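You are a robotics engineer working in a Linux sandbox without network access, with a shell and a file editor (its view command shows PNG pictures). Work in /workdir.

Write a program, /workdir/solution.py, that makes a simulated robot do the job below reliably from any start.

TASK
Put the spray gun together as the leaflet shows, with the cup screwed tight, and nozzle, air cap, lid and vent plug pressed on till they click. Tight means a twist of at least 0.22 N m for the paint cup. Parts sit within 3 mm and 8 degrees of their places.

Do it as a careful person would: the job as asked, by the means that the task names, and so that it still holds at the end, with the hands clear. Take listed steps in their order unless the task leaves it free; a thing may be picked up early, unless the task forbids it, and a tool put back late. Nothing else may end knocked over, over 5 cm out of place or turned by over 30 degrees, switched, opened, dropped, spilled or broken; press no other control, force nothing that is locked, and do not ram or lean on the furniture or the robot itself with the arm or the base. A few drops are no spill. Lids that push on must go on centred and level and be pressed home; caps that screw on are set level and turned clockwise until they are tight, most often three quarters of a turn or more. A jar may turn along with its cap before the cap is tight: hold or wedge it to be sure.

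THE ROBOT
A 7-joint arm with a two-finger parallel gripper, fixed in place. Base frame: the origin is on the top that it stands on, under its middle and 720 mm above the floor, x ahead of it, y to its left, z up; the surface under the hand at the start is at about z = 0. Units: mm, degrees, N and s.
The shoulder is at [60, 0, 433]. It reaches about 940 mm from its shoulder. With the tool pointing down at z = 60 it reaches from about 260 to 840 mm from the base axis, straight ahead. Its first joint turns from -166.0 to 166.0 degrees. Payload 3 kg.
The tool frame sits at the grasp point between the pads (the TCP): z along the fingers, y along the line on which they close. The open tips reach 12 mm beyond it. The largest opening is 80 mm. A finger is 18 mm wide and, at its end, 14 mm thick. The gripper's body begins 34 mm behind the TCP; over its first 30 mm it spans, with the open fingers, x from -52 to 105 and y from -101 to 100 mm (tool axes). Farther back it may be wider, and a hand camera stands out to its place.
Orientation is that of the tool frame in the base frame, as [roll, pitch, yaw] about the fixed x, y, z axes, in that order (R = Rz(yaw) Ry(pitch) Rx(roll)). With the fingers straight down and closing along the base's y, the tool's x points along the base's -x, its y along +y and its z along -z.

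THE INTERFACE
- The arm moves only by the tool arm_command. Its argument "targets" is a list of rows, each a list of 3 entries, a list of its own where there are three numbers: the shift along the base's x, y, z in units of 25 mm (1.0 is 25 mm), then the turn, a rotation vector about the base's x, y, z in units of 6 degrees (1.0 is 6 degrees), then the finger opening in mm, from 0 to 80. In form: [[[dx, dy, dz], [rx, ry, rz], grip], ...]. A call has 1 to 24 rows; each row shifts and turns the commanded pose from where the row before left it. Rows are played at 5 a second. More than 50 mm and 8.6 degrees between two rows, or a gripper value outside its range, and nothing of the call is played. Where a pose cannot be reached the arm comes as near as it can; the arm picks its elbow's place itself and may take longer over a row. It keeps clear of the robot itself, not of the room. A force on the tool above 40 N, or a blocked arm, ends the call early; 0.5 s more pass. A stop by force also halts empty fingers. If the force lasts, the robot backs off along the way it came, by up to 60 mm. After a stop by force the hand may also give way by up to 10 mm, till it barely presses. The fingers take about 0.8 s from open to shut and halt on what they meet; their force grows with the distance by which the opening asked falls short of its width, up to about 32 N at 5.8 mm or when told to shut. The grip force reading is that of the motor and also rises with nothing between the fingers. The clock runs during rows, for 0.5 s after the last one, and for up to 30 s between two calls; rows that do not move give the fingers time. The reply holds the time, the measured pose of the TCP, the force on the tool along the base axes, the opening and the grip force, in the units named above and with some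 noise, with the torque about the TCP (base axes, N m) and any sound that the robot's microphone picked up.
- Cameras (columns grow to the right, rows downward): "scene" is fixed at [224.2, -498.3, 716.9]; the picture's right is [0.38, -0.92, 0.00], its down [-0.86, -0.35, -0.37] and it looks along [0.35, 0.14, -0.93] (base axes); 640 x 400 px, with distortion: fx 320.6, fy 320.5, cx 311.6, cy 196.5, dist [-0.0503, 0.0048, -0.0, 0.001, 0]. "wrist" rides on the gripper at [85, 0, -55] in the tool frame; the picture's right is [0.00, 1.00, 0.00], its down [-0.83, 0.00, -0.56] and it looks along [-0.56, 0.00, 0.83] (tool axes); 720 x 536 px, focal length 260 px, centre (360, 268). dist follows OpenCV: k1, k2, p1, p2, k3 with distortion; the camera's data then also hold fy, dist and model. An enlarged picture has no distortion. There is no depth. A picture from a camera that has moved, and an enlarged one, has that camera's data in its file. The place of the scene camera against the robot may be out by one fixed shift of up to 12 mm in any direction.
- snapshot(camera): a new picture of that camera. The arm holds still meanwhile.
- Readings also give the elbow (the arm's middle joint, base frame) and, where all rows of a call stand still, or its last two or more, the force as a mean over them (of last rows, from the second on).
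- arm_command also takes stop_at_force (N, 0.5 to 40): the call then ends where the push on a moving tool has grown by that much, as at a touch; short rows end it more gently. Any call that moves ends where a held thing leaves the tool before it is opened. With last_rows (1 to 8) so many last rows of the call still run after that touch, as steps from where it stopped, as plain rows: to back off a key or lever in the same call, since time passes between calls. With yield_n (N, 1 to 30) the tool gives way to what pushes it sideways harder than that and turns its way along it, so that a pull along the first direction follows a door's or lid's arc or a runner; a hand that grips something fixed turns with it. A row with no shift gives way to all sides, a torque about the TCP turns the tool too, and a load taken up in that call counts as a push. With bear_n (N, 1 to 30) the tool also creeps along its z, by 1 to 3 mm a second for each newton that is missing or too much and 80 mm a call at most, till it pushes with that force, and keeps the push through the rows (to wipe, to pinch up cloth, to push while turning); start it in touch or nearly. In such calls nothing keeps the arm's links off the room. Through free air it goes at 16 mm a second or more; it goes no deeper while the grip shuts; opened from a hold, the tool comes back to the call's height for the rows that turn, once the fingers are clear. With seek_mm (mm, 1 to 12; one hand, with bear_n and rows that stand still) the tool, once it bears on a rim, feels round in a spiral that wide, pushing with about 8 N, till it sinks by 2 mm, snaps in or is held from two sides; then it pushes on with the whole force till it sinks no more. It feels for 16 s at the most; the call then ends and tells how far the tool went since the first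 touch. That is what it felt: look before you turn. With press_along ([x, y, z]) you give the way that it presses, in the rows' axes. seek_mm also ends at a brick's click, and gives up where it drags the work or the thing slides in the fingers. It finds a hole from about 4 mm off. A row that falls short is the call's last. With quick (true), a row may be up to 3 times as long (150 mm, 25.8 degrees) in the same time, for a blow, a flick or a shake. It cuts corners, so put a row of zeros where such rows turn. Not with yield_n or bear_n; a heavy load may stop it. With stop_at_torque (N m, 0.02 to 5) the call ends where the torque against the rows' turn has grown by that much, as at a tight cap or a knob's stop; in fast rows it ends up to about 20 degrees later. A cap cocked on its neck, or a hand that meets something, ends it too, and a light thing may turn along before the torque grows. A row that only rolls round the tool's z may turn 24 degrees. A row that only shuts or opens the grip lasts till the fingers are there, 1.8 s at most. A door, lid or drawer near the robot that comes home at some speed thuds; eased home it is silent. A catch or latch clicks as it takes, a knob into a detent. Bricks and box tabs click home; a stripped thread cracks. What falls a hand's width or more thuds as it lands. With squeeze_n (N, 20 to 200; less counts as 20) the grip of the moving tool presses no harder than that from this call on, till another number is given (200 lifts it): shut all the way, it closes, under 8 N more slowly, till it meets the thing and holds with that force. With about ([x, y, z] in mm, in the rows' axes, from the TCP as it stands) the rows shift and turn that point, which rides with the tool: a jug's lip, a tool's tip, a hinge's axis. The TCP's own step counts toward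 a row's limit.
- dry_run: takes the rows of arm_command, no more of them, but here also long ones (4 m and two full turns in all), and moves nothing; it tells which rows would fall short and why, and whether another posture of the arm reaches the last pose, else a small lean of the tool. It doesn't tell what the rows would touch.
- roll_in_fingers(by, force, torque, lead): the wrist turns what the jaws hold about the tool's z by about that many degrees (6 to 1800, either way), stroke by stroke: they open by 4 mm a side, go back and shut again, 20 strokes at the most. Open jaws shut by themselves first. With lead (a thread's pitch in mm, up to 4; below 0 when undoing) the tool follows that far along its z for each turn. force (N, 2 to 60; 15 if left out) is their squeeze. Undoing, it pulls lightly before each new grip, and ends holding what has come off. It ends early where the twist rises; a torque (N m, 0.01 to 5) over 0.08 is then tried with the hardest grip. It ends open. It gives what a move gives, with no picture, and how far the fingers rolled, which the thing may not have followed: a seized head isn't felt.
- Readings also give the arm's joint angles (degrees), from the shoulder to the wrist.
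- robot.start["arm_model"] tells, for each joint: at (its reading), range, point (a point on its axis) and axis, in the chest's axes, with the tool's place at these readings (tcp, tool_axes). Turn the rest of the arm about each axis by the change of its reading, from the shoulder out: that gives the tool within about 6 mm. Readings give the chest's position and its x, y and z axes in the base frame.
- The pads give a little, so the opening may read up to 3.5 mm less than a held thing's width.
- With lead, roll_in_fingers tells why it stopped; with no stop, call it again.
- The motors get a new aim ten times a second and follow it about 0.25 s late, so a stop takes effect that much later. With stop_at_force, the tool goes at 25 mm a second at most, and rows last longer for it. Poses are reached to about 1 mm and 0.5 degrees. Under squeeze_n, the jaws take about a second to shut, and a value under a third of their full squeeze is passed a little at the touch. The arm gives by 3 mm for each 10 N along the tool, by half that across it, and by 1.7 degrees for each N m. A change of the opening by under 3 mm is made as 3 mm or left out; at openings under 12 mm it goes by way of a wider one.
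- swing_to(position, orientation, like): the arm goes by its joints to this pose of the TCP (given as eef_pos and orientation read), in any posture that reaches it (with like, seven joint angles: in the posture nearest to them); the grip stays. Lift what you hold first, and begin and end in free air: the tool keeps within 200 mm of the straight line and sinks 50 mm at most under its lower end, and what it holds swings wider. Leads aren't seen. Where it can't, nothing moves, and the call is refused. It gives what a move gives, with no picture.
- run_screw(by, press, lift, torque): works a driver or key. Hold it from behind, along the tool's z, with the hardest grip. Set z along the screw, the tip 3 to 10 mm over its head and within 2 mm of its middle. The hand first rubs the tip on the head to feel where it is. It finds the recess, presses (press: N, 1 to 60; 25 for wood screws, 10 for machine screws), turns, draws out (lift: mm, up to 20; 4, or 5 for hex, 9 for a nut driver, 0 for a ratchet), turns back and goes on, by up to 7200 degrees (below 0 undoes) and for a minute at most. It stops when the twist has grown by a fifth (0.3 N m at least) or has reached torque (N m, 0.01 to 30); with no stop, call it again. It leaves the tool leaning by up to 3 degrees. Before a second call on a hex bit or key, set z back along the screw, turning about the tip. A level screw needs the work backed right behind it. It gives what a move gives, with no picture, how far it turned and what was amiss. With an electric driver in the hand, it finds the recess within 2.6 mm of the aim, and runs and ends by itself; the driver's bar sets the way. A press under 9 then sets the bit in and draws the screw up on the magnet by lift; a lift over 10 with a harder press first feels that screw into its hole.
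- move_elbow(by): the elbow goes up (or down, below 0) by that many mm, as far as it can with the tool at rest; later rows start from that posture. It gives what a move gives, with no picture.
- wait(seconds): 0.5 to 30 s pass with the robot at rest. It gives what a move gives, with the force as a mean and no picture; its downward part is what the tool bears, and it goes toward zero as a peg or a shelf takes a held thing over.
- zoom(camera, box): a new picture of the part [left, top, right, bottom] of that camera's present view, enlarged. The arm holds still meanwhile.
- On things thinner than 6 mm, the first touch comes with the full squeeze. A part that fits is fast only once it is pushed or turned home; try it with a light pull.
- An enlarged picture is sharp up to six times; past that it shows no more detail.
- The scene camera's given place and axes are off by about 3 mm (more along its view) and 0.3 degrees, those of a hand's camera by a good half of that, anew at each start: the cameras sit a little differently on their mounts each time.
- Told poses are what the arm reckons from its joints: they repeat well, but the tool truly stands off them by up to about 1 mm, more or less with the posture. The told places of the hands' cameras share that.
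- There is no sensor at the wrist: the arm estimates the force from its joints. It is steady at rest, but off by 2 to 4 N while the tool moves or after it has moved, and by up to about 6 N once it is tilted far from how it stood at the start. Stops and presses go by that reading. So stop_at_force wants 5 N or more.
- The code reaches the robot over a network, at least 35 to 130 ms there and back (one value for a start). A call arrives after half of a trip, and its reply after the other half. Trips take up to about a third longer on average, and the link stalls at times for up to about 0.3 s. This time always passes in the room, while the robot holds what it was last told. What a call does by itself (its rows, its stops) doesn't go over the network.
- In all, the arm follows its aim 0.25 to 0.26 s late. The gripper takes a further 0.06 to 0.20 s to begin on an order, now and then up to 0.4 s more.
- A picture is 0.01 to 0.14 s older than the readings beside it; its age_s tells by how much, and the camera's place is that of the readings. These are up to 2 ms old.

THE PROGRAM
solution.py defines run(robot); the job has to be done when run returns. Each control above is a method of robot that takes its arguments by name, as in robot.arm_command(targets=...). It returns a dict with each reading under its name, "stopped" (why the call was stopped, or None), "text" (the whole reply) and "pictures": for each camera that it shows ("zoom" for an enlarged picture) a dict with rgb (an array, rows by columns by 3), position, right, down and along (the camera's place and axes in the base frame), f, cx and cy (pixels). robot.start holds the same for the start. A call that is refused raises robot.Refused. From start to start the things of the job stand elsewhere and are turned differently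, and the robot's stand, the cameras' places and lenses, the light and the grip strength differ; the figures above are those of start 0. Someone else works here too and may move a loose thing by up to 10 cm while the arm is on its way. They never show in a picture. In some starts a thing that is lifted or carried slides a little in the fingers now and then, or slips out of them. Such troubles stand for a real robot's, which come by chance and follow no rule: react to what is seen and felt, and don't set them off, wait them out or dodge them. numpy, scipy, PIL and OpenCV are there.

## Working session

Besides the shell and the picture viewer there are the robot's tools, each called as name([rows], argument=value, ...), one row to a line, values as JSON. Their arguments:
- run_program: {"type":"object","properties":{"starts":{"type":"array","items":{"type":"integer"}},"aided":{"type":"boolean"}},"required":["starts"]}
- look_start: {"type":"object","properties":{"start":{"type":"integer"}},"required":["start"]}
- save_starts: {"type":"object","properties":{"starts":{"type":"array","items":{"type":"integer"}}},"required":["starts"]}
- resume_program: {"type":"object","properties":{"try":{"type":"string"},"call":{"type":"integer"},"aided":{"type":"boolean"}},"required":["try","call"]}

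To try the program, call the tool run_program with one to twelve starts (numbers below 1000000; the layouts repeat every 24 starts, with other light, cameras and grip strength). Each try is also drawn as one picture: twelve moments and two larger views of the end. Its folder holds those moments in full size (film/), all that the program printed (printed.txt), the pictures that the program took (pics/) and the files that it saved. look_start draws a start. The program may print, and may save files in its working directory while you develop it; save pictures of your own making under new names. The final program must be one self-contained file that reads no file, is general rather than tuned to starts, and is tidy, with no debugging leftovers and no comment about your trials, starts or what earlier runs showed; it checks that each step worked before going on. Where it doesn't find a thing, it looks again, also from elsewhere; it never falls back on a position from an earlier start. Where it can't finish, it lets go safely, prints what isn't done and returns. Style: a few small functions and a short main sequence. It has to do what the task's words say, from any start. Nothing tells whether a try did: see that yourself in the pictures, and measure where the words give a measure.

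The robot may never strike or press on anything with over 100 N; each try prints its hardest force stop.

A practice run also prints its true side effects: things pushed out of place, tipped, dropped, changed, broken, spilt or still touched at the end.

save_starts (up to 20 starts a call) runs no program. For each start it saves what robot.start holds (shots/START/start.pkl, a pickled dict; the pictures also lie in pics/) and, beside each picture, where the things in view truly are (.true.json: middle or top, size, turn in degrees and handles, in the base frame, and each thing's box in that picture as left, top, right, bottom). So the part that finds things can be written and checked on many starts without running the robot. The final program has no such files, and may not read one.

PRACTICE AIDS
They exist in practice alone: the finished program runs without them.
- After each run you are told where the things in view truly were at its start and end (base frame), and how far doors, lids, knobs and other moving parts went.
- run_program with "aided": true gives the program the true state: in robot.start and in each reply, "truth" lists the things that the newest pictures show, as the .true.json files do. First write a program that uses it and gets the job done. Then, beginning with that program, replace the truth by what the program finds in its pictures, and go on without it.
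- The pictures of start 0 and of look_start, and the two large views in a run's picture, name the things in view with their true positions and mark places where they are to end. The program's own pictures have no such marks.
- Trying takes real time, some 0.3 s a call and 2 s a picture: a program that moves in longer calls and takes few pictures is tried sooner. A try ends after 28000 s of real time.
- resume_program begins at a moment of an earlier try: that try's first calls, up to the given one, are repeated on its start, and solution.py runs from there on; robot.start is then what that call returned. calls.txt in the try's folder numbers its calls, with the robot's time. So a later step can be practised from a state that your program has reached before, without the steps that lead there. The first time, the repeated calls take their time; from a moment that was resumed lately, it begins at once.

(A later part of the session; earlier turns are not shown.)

run_program(starts=[183,184,185,186,187,188,189,190,191,192,193,194])

```text
start 183: the program ran to its end; ended at 758 s after 682 calls; force stops 0; side effects: none; picture: runs/049_start183/film.png
truly, at the start (base frame, mm): paint strainer middle [387.0, 149.0, 24.0], turned -13.0 degrees; cup seal middle [191.0, 97.0, 21.0], turned -8.0 degrees; cup sieve middle [576.0, 13.0, 16.0], turned -10.0 degrees; fluid nozzle middle [713.0, 127.0, 28.0], turned 90.0 degrees; air cap middle [790.0, 128.0, 35.0], turned 180.0 degrees; paint cup middle [487.0, 274.0, 24.0], turned -178.0 degrees; cup lid middle [590.0, 265.0, 18.0], turned 15.0 degrees; vent plug middle [493.0, 65.0, 8.0], turned -74.0 degrees
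truly, at the end (base frame, mm): cup seal middle [501.0, 148.0, 149.0], turned -13.0 degrees; air cap middle [556.0, 148.0, 125.0], turned 90.0 degrees; paint cup middle [500.0, 148.0, 192.0], turned -75.0 degrees; cup lid middle [500.0, 148.0, 243.0], turned 15.0 degrees; vent plug middle [500.0, 148.0, 263.0], turned -49.0 degrees; spray gun leaflet middle [426.0, 443.0, 133.0], turned -6.0 degrees

start 184: the program ran to its end; ended at 691 s after 576 calls; force stops 0; side effects: none; picture: runs/049_start184/film.png
truly, at the start (base frame, mm): paint strainer middle [643.0, 47.0, 19.0], turned -34.0 degrees; cup seal middle [716.0, 373.0, 29.0], turned -135.0 degrees; cup sieve middle [282.0, 70.0, 16.0], turned 136.0 degrees; fluid nozzle middle [399.0, 7.0, 28.0], turned -45.0 degrees; air cap middle [345.0, -48.0, 35.0], turned 45.0 degrees; paint cup middle [805.0, 260.0, 24.0], turned 96.0 degrees; cup lid middle [521.0, 54.0, 18.0], turned -17.0 degrees; vent plug middle [539.0, 219.0, 8.0], turned 0.0 degrees
truly, at the end (base frame, mm): air cap middle [525.0, 104.0, 125.0], turned 135.0 degrees; paint cup middle [564.0, 143.0, 192.0], turned -110.0 degrees; cup lid middle [564.0, 143.0, 243.0], turned -17.0 degrees; vent plug middle [564.0, 143.0, 263.0], turned 68.0 degrees

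start 185: the program ran to its end; ended at 828 s after 649 calls; force stops 0; side effects: none; picture: runs/049_start185/film.png
truly, at the start (base frame, mm): paint strainer middle [210.0, -390.0, 24.0], turned -62.0 degrees; cup seal middle [-3.0, -273.0, 21.0], turned -26.0 degrees; cup sieve middle [288.0, -575.0, 16.0], turned 165.0 degrees; fluid nozzle middle [382.0, -626.0, 28.0], turned 45.0 degrees; air cap middle [437.0, -680.0, 35.0], turned 135.0 degrees; paint cup middle [27.0, -472.0, 24.0], turned -55.0 degrees; cup lid middle [380.0, -493.0, 18.0], turned -31.0 degrees; vent plug middle [78.0, -179.0, 8.0], turned 159.0 degrees; spray gun leaflet middle [508.0, -377.0, 133.0], turned -51.0 degrees
truly, at the end (base frame, mm): cup seal middle [246.0, -461.0, 149.0], turned -27.0 degrees; air cap middle [285.0, -500.0, 125.0], turned -135.0 degrees; paint cup middle [246.0, -461.0, 192.0], turned -111.0 degrees; cup lid middle [246.0, -461.0, 243.0], turned -36.0 degrees; vent plug middle [246.0, -461.0, 264.0], turned -147.0 degrees
Trouble with the vent plug: it is not in the fingers.

start 186: the program ran to its end; ended at 898 s after 791 calls; force stops 0; side effects: none; picture: runs/049_start186/film.png
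truly, at the start (base frame, mm): paint strainer middle [600.0, 216.0, 19.0], turned -156.0 degrees; cup seal middle [752.0, 474.0, 21.0], turned -126.0 degrees; cup sieve middle [416.0, -54.0, 16.0], turned -115.0 degrees; fluid nozzle middle [364.0, 113.0, 28.0], turned -45.0 degrees; air cap middle [310.0, 58.0, 35.0], turned 45.0 degrees; paint cup middle [467.0, 270.0, 24.0], turned -138.0 degrees; cup lid middle [345.0, 292.0, 18.0], turned -46.0 degrees; vent plug middle [693.0, 297.0, 8.0], turned -59.0 degrees
truly, at the end (base frame, mm): cup seal middle [530.0, 249.0, 149.0], turned -68.0 degrees; air cap middle [490.0, 210.0, 125.0], turned -44.0 degrees; paint cup middle [529.0, 249.0, 192.0], turned -72.0 degrees; cup lid middle [529.0, 249.0, 243.0], turned -45.0 degrees; vent plug middle [529.0, 249.0, 263.0], turned 124.0 degrees
Trouble with the seal: it is not in the fingers.
Trouble with the cup: it is not in the fingers.
Trouble with the vent plug: it is not in the fingers.

start 187: the program ran to its end; ended at 796 s after 632 calls; force stops 0; side effects: none; picture: runs/049_start187/film.png
truly, at the start (base frame, mm): paint strainer middle [394.0, 242.0, 24.0], turned -92.0 degrees; cup seal middle [230.0, 193.0, 29.0], turned 0.0 degrees; cup sieve middle [722.0, 161.0, 16.0], turned 4.0 degrees; fluid nozzle middle [713.0, 227.0, 28.0], turned 90.0 degrees; air cap middle [790.0, 228.0, 35.0], turned 180.0 degrees; paint cup middle [371.0, 372.0, 24.0], turned 118.0 degrees; cup lid middle [619.0, 174.0, 18.0], turned 30.0 degrees; vent plug middle [159.0, 155.0, 8.0], turned -61.0 degrees
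truly, at the end (base frame, mm): air cap middle [556.0, 248.0, 125.0], turned -90.0 degrees; paint cup middle [500.0, 248.0, 192.0], turned -49.0 degrees; cup lid middle [500.0, 248.0, 243.0], turned 31.0 degrees; vent plug middle [500.0, 248.0, 263.0], turned -8.0 degrees

start 188: the program ran to its end; ended at 755 s after 680 calls; force stops 0; side effects: none; picture: runs/049_start188/film.png
truly, at the start (base frame, mm): paint strainer middle [496.0, 234.0, 19.0], turned -9.0 degrees; cup seal middle [191.0, 105.0, 21.0], turned 32.0 degrees; cup sieve middle [886.0, 69.0, 16.0], turned -175.0 degrees; fluid nozzle middle [713.0, 127.0, 28.0], turned 90.0 degrees; air cap middle [790.0, 128.0, 35.0], turned 180.0 degrees; paint cup middle [374.0, 17.0, 24.0], turned -82.0 degrees; cup lid middle [514.0, 20.0, 18.0], turned 146.0 degrees; vent plug middle [321.0, 179.0, 8.0], turned -118.0 degrees
truly, at the end (base frame, mm): cup seal middle [501.0, 148.0, 149.0], turned 27.0 degrees; air cap middle [556.0, 148.0, 125.0], turned 90.0 degrees; paint cup middle [500.0, 148.0, 192.0], turned -76.0 degrees; cup lid middle [500.0, 148.0, 243.0], turned 146.0 degrees; vent plug middle [500.0, 148.0, 263.0], turned -87.0 degrees; spray gun leaflet middle [536.0, 451.0, 133.0], turned 0.0 degrees

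start 189: the program ran to its end; ended at 819 s after 697 calls; force stops 0; side effects: none; picture: runs/049_start189/film.png
truly, at the start (base frame, mm): paint strainer middle [456.0, 349.0, 19.0], turned 17.0 degrees; cup seal middle [35.0, 241.0, 21.0], turned -2.0 degrees; cup sieve middle [467.0, 111.0, 16.0], turned 45.0 degrees; fluid nozzle middle [563.0, 277.0, 28.0], turned 90.0 degrees; air cap middle [640.0, 278.0, 35.0], turned 180.0 degrees; paint cup middle [295.0, 204.0, 24.0], turned -6.0 degrees; cup lid middle [739.0, 373.0, 18.0], turned -23.0 degrees; vent plug middle [-14.0, 319.0, 8.0], turned -151.0 degrees; spray gun leaflet middle [343.0, 568.0, 133.0], turned -11.0 degrees
truly, at the end (base frame, mm): cup seal middle [350.0, 299.0, 149.0], turned 3.0 degrees; air cap middle [406.0, 298.0, 125.0], turned 90.0 degrees; paint cup middle [350.0, 298.0, 192.0], turned -67.0 degrees; cup lid middle [350.0, 298.0, 243.0], turned -18.0 degrees; vent plug middle [350.0, 298.0, 263.0], turned 94.0 degrees; spray gun leaflet middle [343.0, 568.0, 133.0], turned -11.0 degrees

start 190: the program ran to its end; ended at 734 s after 627 calls; force stops 0; side effects: none; picture: runs/049_start190/film.png
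truly, at the start (base frame, mm): paint strainer middle [528.0, 167.0, 19.0], turned 82.0 degrees; cup seal middle [784.0, 429.0, 21.0], turned -142.0 degrees; cup sieve middle [533.0, -85.0, 16.0], turned 144.0 degrees; fluid nozzle middle [434.0, 42.0, 28.0], turned -45.0 degrees; air cap middle [381.0, -12.0, 35.0], turned 45.0 degrees; paint cup middle [641.0, 73.0, 24.0], turned -133.0 degrees; cup lid middle [389.0, 157.0, 18.0], turned 132.0 degrees; vent plug middle [714.0, 448.0, 8.0], turned 16.0 degrees
truly, at the end (base frame, mm): cup seal middle [600.0, 179.0, 149.0], turned 158.0 degrees; air cap middle [560.0, 139.0, 125.0], turned 135.0 degrees; paint cup middle [600.0, 178.0, 192.0], turned -116.0 degrees; cup lid middle [600.0, 178.0, 243.0], turned 132.0 degrees; vent plug middle [600.0, 178.0, 263.0], turned -30.0 degrees

start 191: the program ran to its end; ended at 720 s after 637 calls; force stops 0; side effects: none; picture: runs/049_start191/film.png
truly, at the start (base frame, mm): paint strainer middle [383.0, 169.0, 19.0], turned -105.0 degrees; cup seal middle [230.0, 193.0, 29.0], turned 0.0 degrees; cup sieve middle [418.0, 341.0, 16.0], turned -43.0 degrees; fluid nozzle middle [713.0, 227.0, 28.0], turned 90.0 degrees; air cap middle [790.0, 228.0, 35.0], turned 180.0 degrees; paint cup middle [505.0, 101.0, 24.0], turned 26.0 degrees; cup lid middle [607.0, 373.0, 18.0], turned 103.0 degrees; vent plug middle [333.0, 378.0, 8.0], turned 22.0 degrees
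truly, at the end (base frame, mm): cup seal middle [501.0, 248.0, 149.0], turned -5.0 degrees; air cap middle [556.0, 248.0, 125.0], turned 90.0 degrees; paint cup middle [500.0, 248.0, 192.0], turned -34.0 degrees; cup lid middle [500.0, 248.0, 243.0], turned 103.0 degrees; vent plug middle [500.0, 248.0, 263.0], turned 12.0 degrees; spray gun leaflet middle [458.0, 545.0, 133.0], turned -5.0 degrees
Trouble with the strainer: it is not in the fingers.

start 192: the program ran to its end; ended at 1574 s after 1004 calls; force stops 0; side effects: none; picture: runs/049_start192/film.png
truly, at the start (base frame, mm): paint strainer middle [429.0, -421.0, 19.0], turned -170.0 degrees; cup seal middle [756.0, -261.0, 21.0], turned -162.0 degrees; cup sieve middle [350.0, -178.0, 16.0], turned 41.0 degrees; fluid nozzle middle [237.0, -277.0, 28.0], turned -90.0 degrees; air cap middle [161.0, -278.0, 35.0], turned 0.0 degrees; paint cup middle [479.0, -192.0, 24.0], turned -36.0 degrees; cup lid middle [88.0, -389.0, 18.0], turned -118.0 degrees; vent plug middle [508.0, -394.0, 8.0], turned -63.0 degrees; spray gun leaflet middle [399.0, -564.0, 133.0], turned 178.0 degrees
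truly, at the end (base frame, mm): paint strainer middle [450.0, -298.0, 168.0], turned -175.0 degrees; cup seal middle [450.0, -298.0, 149.0], turned -148.0 degrees; cup sieve middle [310.0, -189.0, 16.0], turned 88.0 degrees; air cap middle [395.0, -298.0, 125.0], turned -89.0 degrees; paint cup middle [359.0, -172.0, 25.0], turned -142.0 degrees; cup lid middle [88.0, -389.0, 18.0], turned -118.0 degrees; vent plug middle [508.0, -394.0, 8.0], turned -63.0 degrees
Trouble with the cup: it is not in the fingers.
Trouble with the cup: it was not found.
Trouble with the cup: it was not found.
Trouble with the cup: it was not found.
Trouble with the cup: it was not found.
Trouble with the cup: it was not found.
Trouble with the cup: it was not found.
Trouble with the cup: it was not found.
Trouble with the cup: it was not found.
Stopped, as the cup would not go on. Not done: cup, sieve, lid, vent plug.

start 193: the program ran to its end; ended at 949 s after 785 calls; force stops 0; side effects: none; picture: runs/049_start193/film.png
truly, at the start (base frame, mm): paint strainer middle [824.0, 363.0, 19.0], turned -153.0 degrees; cup seal middle [644.0, 372.0, 21.0], turned -135.0 degrees; cup sieve middle [465.0, 238.0, 16.0], turned -56.0 degrees; fluid nozzle middle [293.0, -29.0, 28.0], turned -45.0 degrees; air cap middle [239.0, -83.0, 35.0], turned 45.0 degrees; paint cup middle [389.0, 292.0, 24.0], turned 17.0 degrees; cup lid middle [348.0, 100.0, 18.0], turned 110.0 degrees; vent plug middle [614.0, 190.0, 8.0], turned 159.0 degrees; spray gun leaflet middle [601.0, -112.0, 133.0], turned -141.0 degrees
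truly, at the end (base frame, mm): cup seal middle [459.0, 107.0, 149.0], turned -161.0 degrees; air cap middle [419.0, 68.0, 125.0], turned 135.0 degrees; paint cup middle [458.0, 107.0, 192.0], turned 6.0 degrees; cup lid middle [458.0, 107.0, 243.0], turned 115.0 degrees; vent plug middle [458.0, 107.0, 263.0], turned -105.0 degrees
Trouble with the air cap: it is not in the fingers.

start 194: the program ran to its end; ended at 776 s after 652 calls; force stops 0; side effects: none; picture: runs/049_start194/film.png
truly, at the start (base frame, mm): paint strainer middle [623.0, 392.0, 19.0], turned 113.0 degrees; cup seal middle [681.0, 337.0, 29.0], turned -135.0 degrees; cup sieve middle [414.0, 68.0, 16.0], turned -171.0 degrees; fluid nozzle middle [364.0, -29.0, 28.0], turned -45.0 degrees; air cap middle [310.0, -83.0, 35.0], turned 45.0 degrees; paint cup middle [595.0, 267.0, 24.0], turned -24.0 degrees; cup lid middle [437.0, -163.0, 18.0], turned -120.0 degrees; vent plug middle [418.0, 178.0, 8.0], turned 150.0 degrees
truly, at the end (base frame, mm): cup seal middle [530.0, 108.0, 149.0], turned -139.0 degrees; air cap middle [490.0, 68.0, 125.0], turned 135.0 degrees; paint cup middle [529.0, 107.0, 192.0], turned -41.0 degrees; cup lid middle [529.0, 107.0, 243.0], turned -120.0 degrees; vent plug middle [529.0, 107.0, 263.0], turned 169.0 degrees
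```

```bash
cd /workdir; python3 dev/an.py 049 | cut -c1-600
```

```text
183 cup[handF@328 lay] vent plug[lay]
184 
185 vent plug[handF@542 lay !it is not in the fingers.@545 handF@571 lay]
186 seal[!it is not in the fingers.@273] cup[handF@390 lay !it is not in the fingers.@427] vent plug[!it is not in the fingers.@644 handF@684 lay]
187 vent plug[push push push push]
188 vent plug[lay]
189 cup[lay] vent plug[handF@591 lay]
190 
191 strainer[!it is not in the fingers.@196]
192 STOP[!it is not in the fingers.@357 onNone@363 !it was not found.@460 onNone@463 !it was not found.@540 onNone@543 !it was not found.@612 onNone@615 !it was not found.@685 onNone@689 !it was not found.@766 onNone@769 !it was not found.@843 onNone@847 !it was not found.@928 onNone@931 !it was not found.@1]
193 air cap[!it is not in the fingers.@171 onNone@176 handF@213 lay]
194 vent plug[lay]
```

```bash
cd /workdir; ls runs | tail -3; grep -v "   swing " runs/049_start192/log.txt | sed -n '/seal is on/,$p' | sed 's/  */ /g' | cut -c1-200 | head -60
```

```text
049_start192
049_start193
049_start194
 325 302 >>> The seal is on.
 325 302 survey
 325 302 take cup
 325 302 choose_taking cup direct c3.1 lean 68 tilt 22 open 12 held [53.82 0. 25.49] at [ -29. -106. 26.] 5.0s
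 330 315 part_sightings cup [('0.73/0.69', [-29.0, -105.0, 25.0], 90)] 0.4s
 330 315 best_sighting v041_closecup 0.4s
 330 315 look_before_taking True [ 0.01 -0.86 -0.01 -0.38 -0.53 -0.02] 0.70 0.70 v042_precup 2.5s
 330 315 close_on cup
 354 332 look_in_hand True [ -8.22 0.22 19.05 0.16 -10.34 -0.34] 0.25 0.66 w 48.6 v043_handcup 1.3s
 354 332 put_on cup
 356 332 REFUSED [ -80.7 20.6 48.1 142. -31.5 32.9 -151.9] [ 455.1 -216.1 189.3] {}
 357 332 >>> Trouble with the cup: it is not in the fingers.
 357 332 get_clear
 363 342 look_at_seat [ 0.15 0.34 -0.09] 0.79 0.4s
 363 342 look_on_gun None 0.25 col 0.11 tilt -1.0 v044_oncup 1.8s
 366 348 look_at_seat [-0.09 0.02 0.29] 0.70 0.4s
 366 348 with_horns ('by 1', 'level -1.0') 0.3s
 366 348 look_on_gun [-0.18 0.11 -0.15] 0.87 col 0.23 tilt 0.3 v045_onaircap 0.9s
 368 350 look_at_seat [-0.06 0.01 0.18] 0.72 0.4s
 368 350 look_on_gun [ 0.05 -0.19 0.34] 0.84 col 0.58 tilt 0.2 v046_onstrainer 0.7s
 370 352 look_at_seat [-0.07 -0.16 0.36] 0.74 0.4s
 370 352 look_on_gun [-0.05 0.14 -0.16] 0.77 col 0.68 tilt 0.2 v047_onseal 0.8s
 370 352 survey
 373 356 part_sightings cup [('0.70/0.66', [91.0, -125.0, 25.0], 91), ('0.36/0.37', [-43.0, 187.0, 25.0], 90), ('0.32/0.32', [81.0, 184.0, 27.0], 71)] 2.5s
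 373 356 identify v048_survey ['cup'] 2.6s
 376 362 part_sightings cup [('0.64/0.61', [90.0, -125.0, 25.0], 90), ('0.44/0.32', [-249.0, 93.0, 26.0], 73), ('0.43/0.44', [-105.0, 6.0, 31.0], 89)] 2.4s
 379 367 part_sightings cup [('0.35/0.21', [-253.0, 93.0, 21.0], 80)] 0.6s
 379 367 best_sighting v049_closecup 0.7s
 382 371 part_sightings cup [('0.26/0.20', [-133.0, 181.0, 26.0], 89), ('0.20/0.14', [-241.0, 58.0, 28.0], 69)] 1.6s
 382 371 best_sighting v050_closecup 1.6s
 385 386 part_sightings cup [] 0.8s
 385 386 best_sighting v051_closecup 0.9s
 388 392 part_sightings cup [('0.60/0.59', [89.0, -125.0, 25.0], 90)] 0.6s
 388 392 best_sighting v052_closecup 0.6s
 388 392 identify v053_survey ['cup'] 24.1s
 391 404 part_sightings cup [('0.72/0.73', [91.0, -125.0, 25.0], 90), ('0.39/0.46', [240.0, 176.0, 41.0], 3)] 1.6s
 391 404 identify v054_survey ['cup'] 1.7s
 395 411 part_sightings cup [('0.38/0.29', [-265.0, 84.0, 23.0], 93)] 0.9s
 395 411 identify v055_survey ['cup'] 0.9s
 399 418 part_sightings cup [] 0.3s
 399 418 identify v056_survey ['cup'] 0.3s
 403 425 part_sightings cup [('0.32/0.19', [-263.0, 78.0, 26.0], 72)] 0.7s
 403 425 identify v057_survey ['cup'] 0.8s
 406 429 part_sightings cup [('0.43/0.32', [-268.0, 91.0, 22.0], 94)] 1.1s
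 409 433 part_sightings cup [('0.32/0.21', [-262.0, 94.0, 26.0], 73)] 1.0s
 409 433 best_sighting v058_closecup 1.0s
 412 437 part_sightings cup [('0.37/0.36', [-98.0, 187.0, 27.0], 72), ('0.23/0.19', [-269.0, 86.0, 24.0], 91)] 1.3s
 412 437 best_sighting v059_closecup 1.4s
 412 437 identify v060_survey ['cup'] 12.6s
 416 452 part_sightings cup [] 0.3s
 416 452 identify v061_survey ['cup'] 0.3s
 419 455 part_sightings cup [('0.62/0.66', [91.0, -127.0, 24.0], 92), ('0.47/0.44', [-9.0, 20.0, 28.0], 93)] 1.8s
 422 462 part_sightings cup [('0.49/0.49', [-20.0, 15.0, 27.0], 78)] 1.1s
 422 462 best_sighting v062_closecup 1.1s
 426 468 part_sightings cup [('0.43/0.35', [-19.0, 28.0, 29.0], 75), ('0.22/0.20', [100.0, -169.0, 25.0], 73)] 1.4s
 426 468 best_sighting v063_closecup 1.4s
 426 468 identify v064_survey ['cup'] 12.9s
 429 480 part_sightings cup [] 0.5s
 429 480 identify v065_survey ['cup'] 0.5s
 432 484 part_sightings cup [] 0.5s
```

```bash
cd /workdir; ls; wc -l src/*.py; cat src/60_looking.py
```

```text
data
dev
pics
runs
shots
solution.py
src
start0
tmp
   105 src/10_geometry.py
   124 src/20_kinematics.py
   189 src/30_room.py
    66 src/35_picture.py
   145 src/36_shapes.py
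    30 src/37_models.py
    49 src/38_bench.py
   147 src/39_parts.py
   212 src/40_arm.py
   187 src/45_finding.py
   236 src/50_planning.py
   323 src/60_looking.py
   203 src/65_handling.py
   208 src/70_assembling.py
    38 src/80_main.py
  2262 total
# ---------------------------------------------------------------- looking at the work

GOOD_FIT = 0.5
SLIP_TURNS = (0, -15, 15, -35, 35)


class Job:
    """The arm, and what is known of the work: the poses of the loose parts and of those on the gun, and what's done."""

    def __init__(self, robot):
        self.room = Room(robot.start["pictures"]["scene"]["position"])
        self.arm = Arm(robot, self.room)
        self.bench = None
        self.loose, self.mounted, self.done = {}, {}, []

    def left(self):
        return [part for part in PARTS if part not in self.done]

    def seat(self, part):
        return self.bench.gun @ part.seat.pose

    def forget(self, part):
        for known in (self.loose, self.mounted):
            known.pop(part, None)
        self.room.things.pop(part.name, None)

    def note(self, part, pose, known):
        self.forget(part)
        known[part] = pose
        self.room.things[part.name] = part.blocks(pose)

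    def covers(self, *without):
        """The blocks that can hide things on the table."""
        return self.room.blocks(["table", "fixtures", "wall", *(part.name for part in [*self.loose, *without])])

    def assembly(self, without):
        """The lathes of the gun and of the parts on it, in the gun's frame."""
        return GUN.lathes + [lathe.at(inverse(self.bench.gun) @ pose) for part, pose in self.mounted.items()
                             if part is not without for lathe in part.shape.lathes]


def go_to_view(arm, points, distance, covers=(), weights=None, tilt=0.0, axis=Z):
    """Bring the hand camera to where it sees the points from about that tilt off the axis, with little in the way."""
    target, options = (points.min(0) + points.max(0)) / 2, []
    for slant, side in [(0, 0)] + [(slant, side) for slant in (15, 30, 45, 60) for side in range(0, 360, 30)]:
        look = carry(spin(heading(side), slant), -Z)
        hidden = np.average(shadowed(target - look * distance, points, covers), weights=weights)
        cost = abs(angle_between(-look, axis) - tilt) / (15 if tilt < 45 else 5) + 12 * hidden
        options += [(cost, [tool_for_view(target, look, heading(up), distance)]) for up in range(0, 360, 30)]
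    gaps = arm.room.tool_gap(np.array([poses[0] for _, poses in options]), arm.balls())
    arm.go_to_best([option for option, gap in zip(options, gaps) if gap > 12])


def calibrate_camera(arm):
    """Find how the hand camera really sits on the tool, from the finger pads."""
    for _ in range(3):
        mount, share = mount_from_pads(arm.picture(carry(arm.pose, grid([-9, 9], [-56, 56], [-8, 12]))))
        if share > 0.6:
            arm.mount = mount
            return
        arm.line(arm.pose @ spin(Z, 25))


def find_gun(arm):
    """The rough pose of the gun: glimpsed from afar, and confirmed from above."""
    pictures = [Picture(shot) for shot in arm.robot.start["pictures"].values()]
    for bearing in (0, 50, -50, 100, -100, 0):
        glimpses = [matches[0] for picture in pictures for matches in gun_sightings(picture)]
        glimpses.sort(key=lambda seen: -seen.score)
        for glimpse in [seen for seen in glimpses if seen.score > 0.15 and norm(seen.pose[:3, 3]) < 950][:3]:
            around = glimpse.pose[:3, 3] + grid([-130, 130], [-130, 130], [110])
            go_to_view(arm, around, 330)
            picture = arm.picture(around)
            found = [confirmed(matches, GUN, picture, (5, 5, 0.5, 0.05, 0.05, 6), 7)
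                     for matches in gun_sightings(picture)[:3]]
            if found and max(seen.share for seen in found) > 0.45:
                return max(found, key=lambda seen: seen.share).pose
        go_to_view(arm, 480 * heading(bearing)[None], 560)
        pictures = [arm.picture(), Picture(arm.call("snapshot", camera="scene")["pictures"]["scene"])]
    raise Trouble("the gun was not found")


def measure_gun(job):
    """Measure the gun closely, from three sides of one place above it."""
    arm, gun, pictures = job.arm, job.bench.gun, []
    above = frame(carry(gun, 215 * Z), -Z, gun[:3, 0])
    options = [(abs(start) % 90 / 45, [above @ spin(Z, start + turn) for turn in range(-90, 91, 30)])
               for start in range(0, 360, 45)]
    options = [option for option in options if job.room.tool_gap(np.array(option[1]), arm.balls()).min() > 10]
    for pose in options[arm.go_to_best(options)][1][::3]:
        arm.move(pose, turn=20)
        pictures.append(arm.picture(carry(gun, grid([-100, 50], [-18, 18], [110, 162]))))
    gun, share = fit(GUN, gun, pictures, (3, 3, 2, 0.05, 0.05, 2), 4)
    if share < 0.45:
        raise Trouble("the gun could not be measured")
    job.bench = Bench(job.room, gun)


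def measure_leaflet(job):
    """Take the colour of the table, and find the leaflet, which stands somewhere behind the gun."""
    arm, gun = job.arm, job.bench.gun
    job.room.things["leaflet"] = [box(gun @ shift((0, 90, 0)) @ LEAFLET_SLOPE, (-330, 0, 0), (330, 200, 305))]
    table = carry(gun, grid(np.arange(-450, 450, 15), np.arange(-280, 120, 15), [0]))
    for tilt in (0, 25, 40):
        go_to_view(arm, carry(gun, grid([-250, 0, 250], [-100, 200], [0])), 520, tilt=tilt)
        picture = arm.picture()
        columns, rows = picture.project(table[picture.shows(table, STAND)]).astype(int).T
        arm.table_colour = picture.table_colour = np.median(picture.rgb[rows, columns], 0)
        leaflet = find_leaflet(picture, gun)
        if leaflet.score > 0.3:
            job.room.things["leaflet"] = leaflet_blocks(leaflet.pose)
            return


def is_another(job, part, pose, eye):
    """Whether what looks like this part at a pose is one of the other parts that are known to lie there."""
    sight = unit(part.middle(pose) - eye)
    return any(norm(np.cross(sight, other.middle(there) - eye)) < 0.8 * max(other.size, part.size)
               for other, there in job.loose.items() if other is not part)


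def identify(job, picture, parts):
    """Note those of the parts that a picture shows; what looks like two of them goes to the better match."""
    found = [(seen, part) for part in parts for seen in part_sightings(picture, part, job.bench, job.covers())]
    for seen, part in sorted(found, key=lambda pair: -pair[0].score):
        if seen.score > 0.42 and part not in job.loose and not is_another(job, part, seen.pose, picture.eye):
            seen = seen if seen.score > 0.64 else look_closely(job, part, seen.pose)
            if seen:
                job.note(part, seen.pose, job.loose)


def from_two_sides(part, views, covers):
    """The best fit, at any tilt and height, to two (picture, pose) views: where their lines of sight cross."""
    pictures, found = [picture for picture, _ in views], []
    sights = [unit(part.middle(pose) - picture.eye) for picture, pose in views]
    across = [np.eye(3) - np.outer(sight, sight) for sight in sights]
    middle = np.linalg.pinv(sum(across)) @ sum(plane @ picture.eye for plane, picture in zip(across, pictures))
    for k, height in enumerate(np.linspace(1, -1, 70)):
        guess = frame(middle, np.sqrt(1 - height ** 2) * heading(137.5 * k) + height * Z) @ upright(-part.length / 2)
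        pose, share = fit(part.shape, guess, pictures, (3, 3, 3, 10, 10, 10), 5, covers, size_doubt=0.01)
        found.append(Sighting(share + 0.5 * max(overlap(one, part, pose, covers) for one in pictures), pose, share))
    return best(found)


def look_closely(job, part, pose):
    """Look for a part round a pose from near by; from two sides if it does not plainly lie on a level surface."""
    views = []
    for tilt in (10, 40):
        go_to_view(job.arm, carry(pose, part.skin), 200, job.room.blocks(["table", "fixtures", part.name]), tilt=tilt)
        picture = job.arm.picture(part.corners(pose, 25))
        seen = best_sighting(job, part, picture)
        if seen.score > 0.56:
            return seen
        views.append((picture, seen.pose if seen.score > 0.3 else pose))
    seen = from_two_sides(part, views, job.covers(part))
    return seen if seen.score > 0.9 else None


def best_sighting(job, part, picture):
    found = part_sightings(picture, part, job.bench, job.covers(part))
    return best([seen for seen in found if not is_another(job, part, seen.pose, picture.eye)] + [Sighting(0.0, BASE)])


def survey(job, parts):
    """Look over the table, the likeliest stretches first, till the parts are found."""
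    plan = grid(np.arange(-630, 661, 30), np.arange(-370, 421, 30), [12])
    spots = carry(job.bench.gun, plan)
    worth = np.where((np.abs(plan[:, 0]) < 470) & (plan[:, 1] > -290) & (plan[:, 1] < 200), 1.0, 0.1)
    if len(parts) == 1:
        worth += 8 * (norm((spots - job.arm.pose[:3, 3])[:, :2]) < 150)
    worth *= ~shadowed(carry(job.bench.gun, (0, -100, 500)), spots, job.room.things["leaflet"] + STAND[1:])
    nearby = norm(spots[:, None] - spots) < 230
    for tilt in [0] * 6 + list(job.room.random.choice((0, 25, 40), 10)):
        missing = [part for part in parts if part not in job.loose]
        if not missing:
            return
        near = nearby[np.argmax(nearby @ worth)]
        try:
            go_to_view(job.arm, spots[near], 440, job.covers(), worth[near] ** 2, tilt)
            picture = job.arm.picture(spots[near])
            worth[picture.shows(spots, job.covers())] *= 0.1
            identify(job, picture, missing)
        except Trouble as trouble:
            print("A view was left out:", trouble)
        worth[near] *= 0.7


def grounded(part, pose, height, eye):
    """The pose, moved along the line of sight till the part's lowest point is at that height."""
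    sight = part.middle(pose) - eye
    return shift(sight / sight[2] * (height - carry(pose, part.skin)[:, 2].min())) @ pose


def leaning_too(picture, part, pose, covers):
    """The best fit near a pose, which may also be that the part leans on something."""
    middle, height = part.middle(pose), carry(pose, part.skin)[:, 2].min()
    found = [sighting(picture, part, pose, (2, 2, 0.3, 1, 1, 4), 3.5, covers)]
    for tilt, side in grid((12, 26), range(0, 360, 45)):
        guess = grounded(part, shift(middle) @ spin(heading(side), tilt) @ shift(-middle) @ pose, height, picture.eye)
        seen = sighting(picture, part, guess, (2, 2, 0.5, 6, 6, 6), 3.5, covers, doubt=0.08)
        found.append(seen._replace(pose=grounded(part, seen.pose, height, picture.eye)))
    return best(found)


def look_before_taking(job, part):
    """Bring the pose of a loose part up to date, with the hand right over it; tells whether it was seen."""
    pose = job.loose[part]
    for margin in (8, 45):
        picture = job.arm.picture(part.corners(pose, margin))
        seen, afresh = leaning_too(picture, part, pose, job.covers(part)), best_sighting(job, part, picture)
        if afresh.score > 0.4:
            afresh = leaning_too(picture, part, afresh.pose, job.covers(part))
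            seen = afresh if afresh.score > seen.score + (0.12 if seen.share > 0.75 else 0.04) else seen
        if seen.share > 0.55:
            rolled = with_horns(picture, seen.pose) if part is CAP else None
            job.note(part, seen.pose if rolled is None else rolled, job.loose)
            return True
    return False


def slipped(arm, turn, slide):
    """The pose of the part in the hand if it has turned between the pads, and slid along and across its axis."""
    low, high, _ = arm.part.band
    pivot = carry(arm.held, Z * np.clip(local(arm.held, PAD_MIDDLE)[2], low + 2, high - 2))
    along = arm.held[:3, 2]
    move = slide @ np.array([along, np.cross(Y, along)])
    return arm.pose @ shift(pivot + move) @ spin(Y, turn) @ shift(-pivot) @ arm.held


def look_in_hand(job):
    """Measure how the part sits in the fingers; tells whether it could be made out."""
    arm, part = job.arm, job.arm.part
    pose = arm.pose @ arm.held
    picture = arm.picture(part.corners(pose, 6))
    options = dict(covers=job.room.things["gun"], size_doubt=0.1 / part.radius, axes=arm.pose)
    seen = sighting(picture, part, pose, (1, 0.5, 1, 1, 6, 1), 2.5, **options)
    doubt = 0.06 if seen.share > GOOD_FIT and norm(part.middle(seen.pose) - part.middle(pose)) < 1.5 else -0.03
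    guesses = [slipped(arm, turn, slide) for turn in SLIP_TURNS for slide in ((0, 0), (5, 0), (-5, 0), (0, 5), (0, -5))]
    seen = best([seen] + [sighting(picture, part, guess, (3, 1, 3, 3, 10, 3), 3.5, doubt=doubt, **options)
                          for guess in guesses + [seen.pose]])
    if seen.share < 0.4:
        return False
    rolled = with_horns(picture, seen.pose) if part is CAP else seen.pose
    arm.held = inverse(arm.pose) @ (seen.pose if rolled is None else rolled)
    return rolled is not None


def look_at_seat(job, part):
    """The seat of a part as the hand camera sees it from where it is, and the picture that shows it."""
    arm, gun, seat = job.arm, job.bench.gun, job.seat(part)
    picture = arm.picture(carry(seat, grid([-30, 30], [-30, 30], [-30, part.length + 10])))
    covers = part.blocks(arm.pose @ arm.held if arm.part else job.mounted.get(part, seat))
    aside = 0.3 + angle_between(arm.pose[:3, 2], -Z) / 120
    shape = Shape(job.assembly(part), blocks=GUN.blocks)
    seen, share = fit(shape, gun, [picture], (aside, aside, 0.8, 0.03, 0.03, 0.1), 2.2, covers)
    return (seen @ part.seat.pose if share > 0.3 else seat), picture


def look_on_gun(job, part):
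    """The pose of a part on the gun, relative to its seat, or None if it is not seen there."""
    arm = job.arm
    seat, picture = look_at_seat(job, part)
    expected = arm.proud_of(seat) if arm.part else 0.0

    def fitted(guess, doubt, *arguments, **options):
        screens = [lathe.at(inverse(guess) @ seat @ inverse(part.seat.pose)) for lathe in job.assembly(part)]
        shape = Shape(part.shape.lathes, screens=screens)
        pose, share = fit(shape, guess, [picture], *arguments, **options)
        return share - doubt, pose, shape

    found = [fitted(seat @ upright(proud), 0.005 * abs(proud - expected), (0.4, 0.4, 2, 3, 3, 4), 2.2, axes=seat)
             for proud in np.arange(0, part.seat.meets + 1, 3)]
    share, pose, shape = max(found, key=itemgetter(0))
    if arm.part:
        found = [fitted(slipped(arm, turn, (slide, 0)), 0.06 + 0.01 * slide, (1, 0.7, 1, 2, 8, 2), 3, axes=arm.pose)
                 for turn in SLIP_TURNS for slide in (0, 3, 6)]
    elif share < 0.68:
        found = [fitted(seat @ upright(proud) @ spin(heading(side), tilt), 0.06, (1.5, 1.5, 2, 7, 7, 4), 3, axes=seat)
                 for proud, tilt in ((part.seat.meets - 3, 13), (part.seat.meets, 26)) for side in range(0, 360, 45)]
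    least = overlap(picture, part, pose, ()) - 0.02
    found = [other for other in found if other[0] > share and overlap(picture, part, other[1], ()) > least]
    share, pose, shape = max(found, key=itemgetter(0), default=(share, pose, shape))
    colour = coloured(picture, part, shape, pose)
    rolled = with_horns(picture, pose) if part is CAP else None
    if share > 0.55 and colour > 0.1 or share > 0.35 and (colour > 0.5 or arm.part):
        return inverse(seat) @ (pose if rolled is None else rolled)
    return None


def inspect(job, part, afresh=False):
    """Look from near by and from the side for a part on the gun, and note where it is; tells whether it is there."""
    arm, seat = job.arm, job.seat(part)
    sight = carry(arm.pose, arm.mount[:3, 3]) - part.middle(seat)
    if afresh or norm(sight) > 220 or not 35 < angle_between(sight, seat[:3, 2]) < 75 or arm.opening < 80:
        arm.grip(80)
        go_to_view(arm, part.middle(seat)[None], 170, tilt=60 if afresh else 50, axis=seat[:3, 2])
    seen = look_on_gun(job, part)
    if seen is None:
        job.forget(part)
    else:
        job.note(part, seat @ seen, job.mounted)
    return seen is not None


def sits_within(job, part, proud, degrees):
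    """Whether a part on the gun, as it was last seen, is that near to its seat."""
    seen = inverse(job.seat(part)) @ job.mounted[part]
    rolled = part is CAP and abs(seen[1, 0]) > 0.13
    return -5 < seen[2, 3] < proud and angle_between(seen[:3, 2], Z) < degrees and not rolled


def check_done(job):
    """After a vain try at the gun, or the pop of a part coming off, see that the finished parts are still in place."""
    arm = job.arm
    for part, cover in SHUT_IN_BY.items() if arm.offers or "pop" in arm.heard else ():
        if part in job.done and cover not in job.mounted:
            if not inspect(job, part) or not sits_within(job, part, 2.0, 6):
                job.done.remove(part)
                raise Trouble(f"the {part.name} is out of place again")
            job.note(part, job.seat(part), job.mounted)
    arm.offers, arm.heard = 0, ""
```

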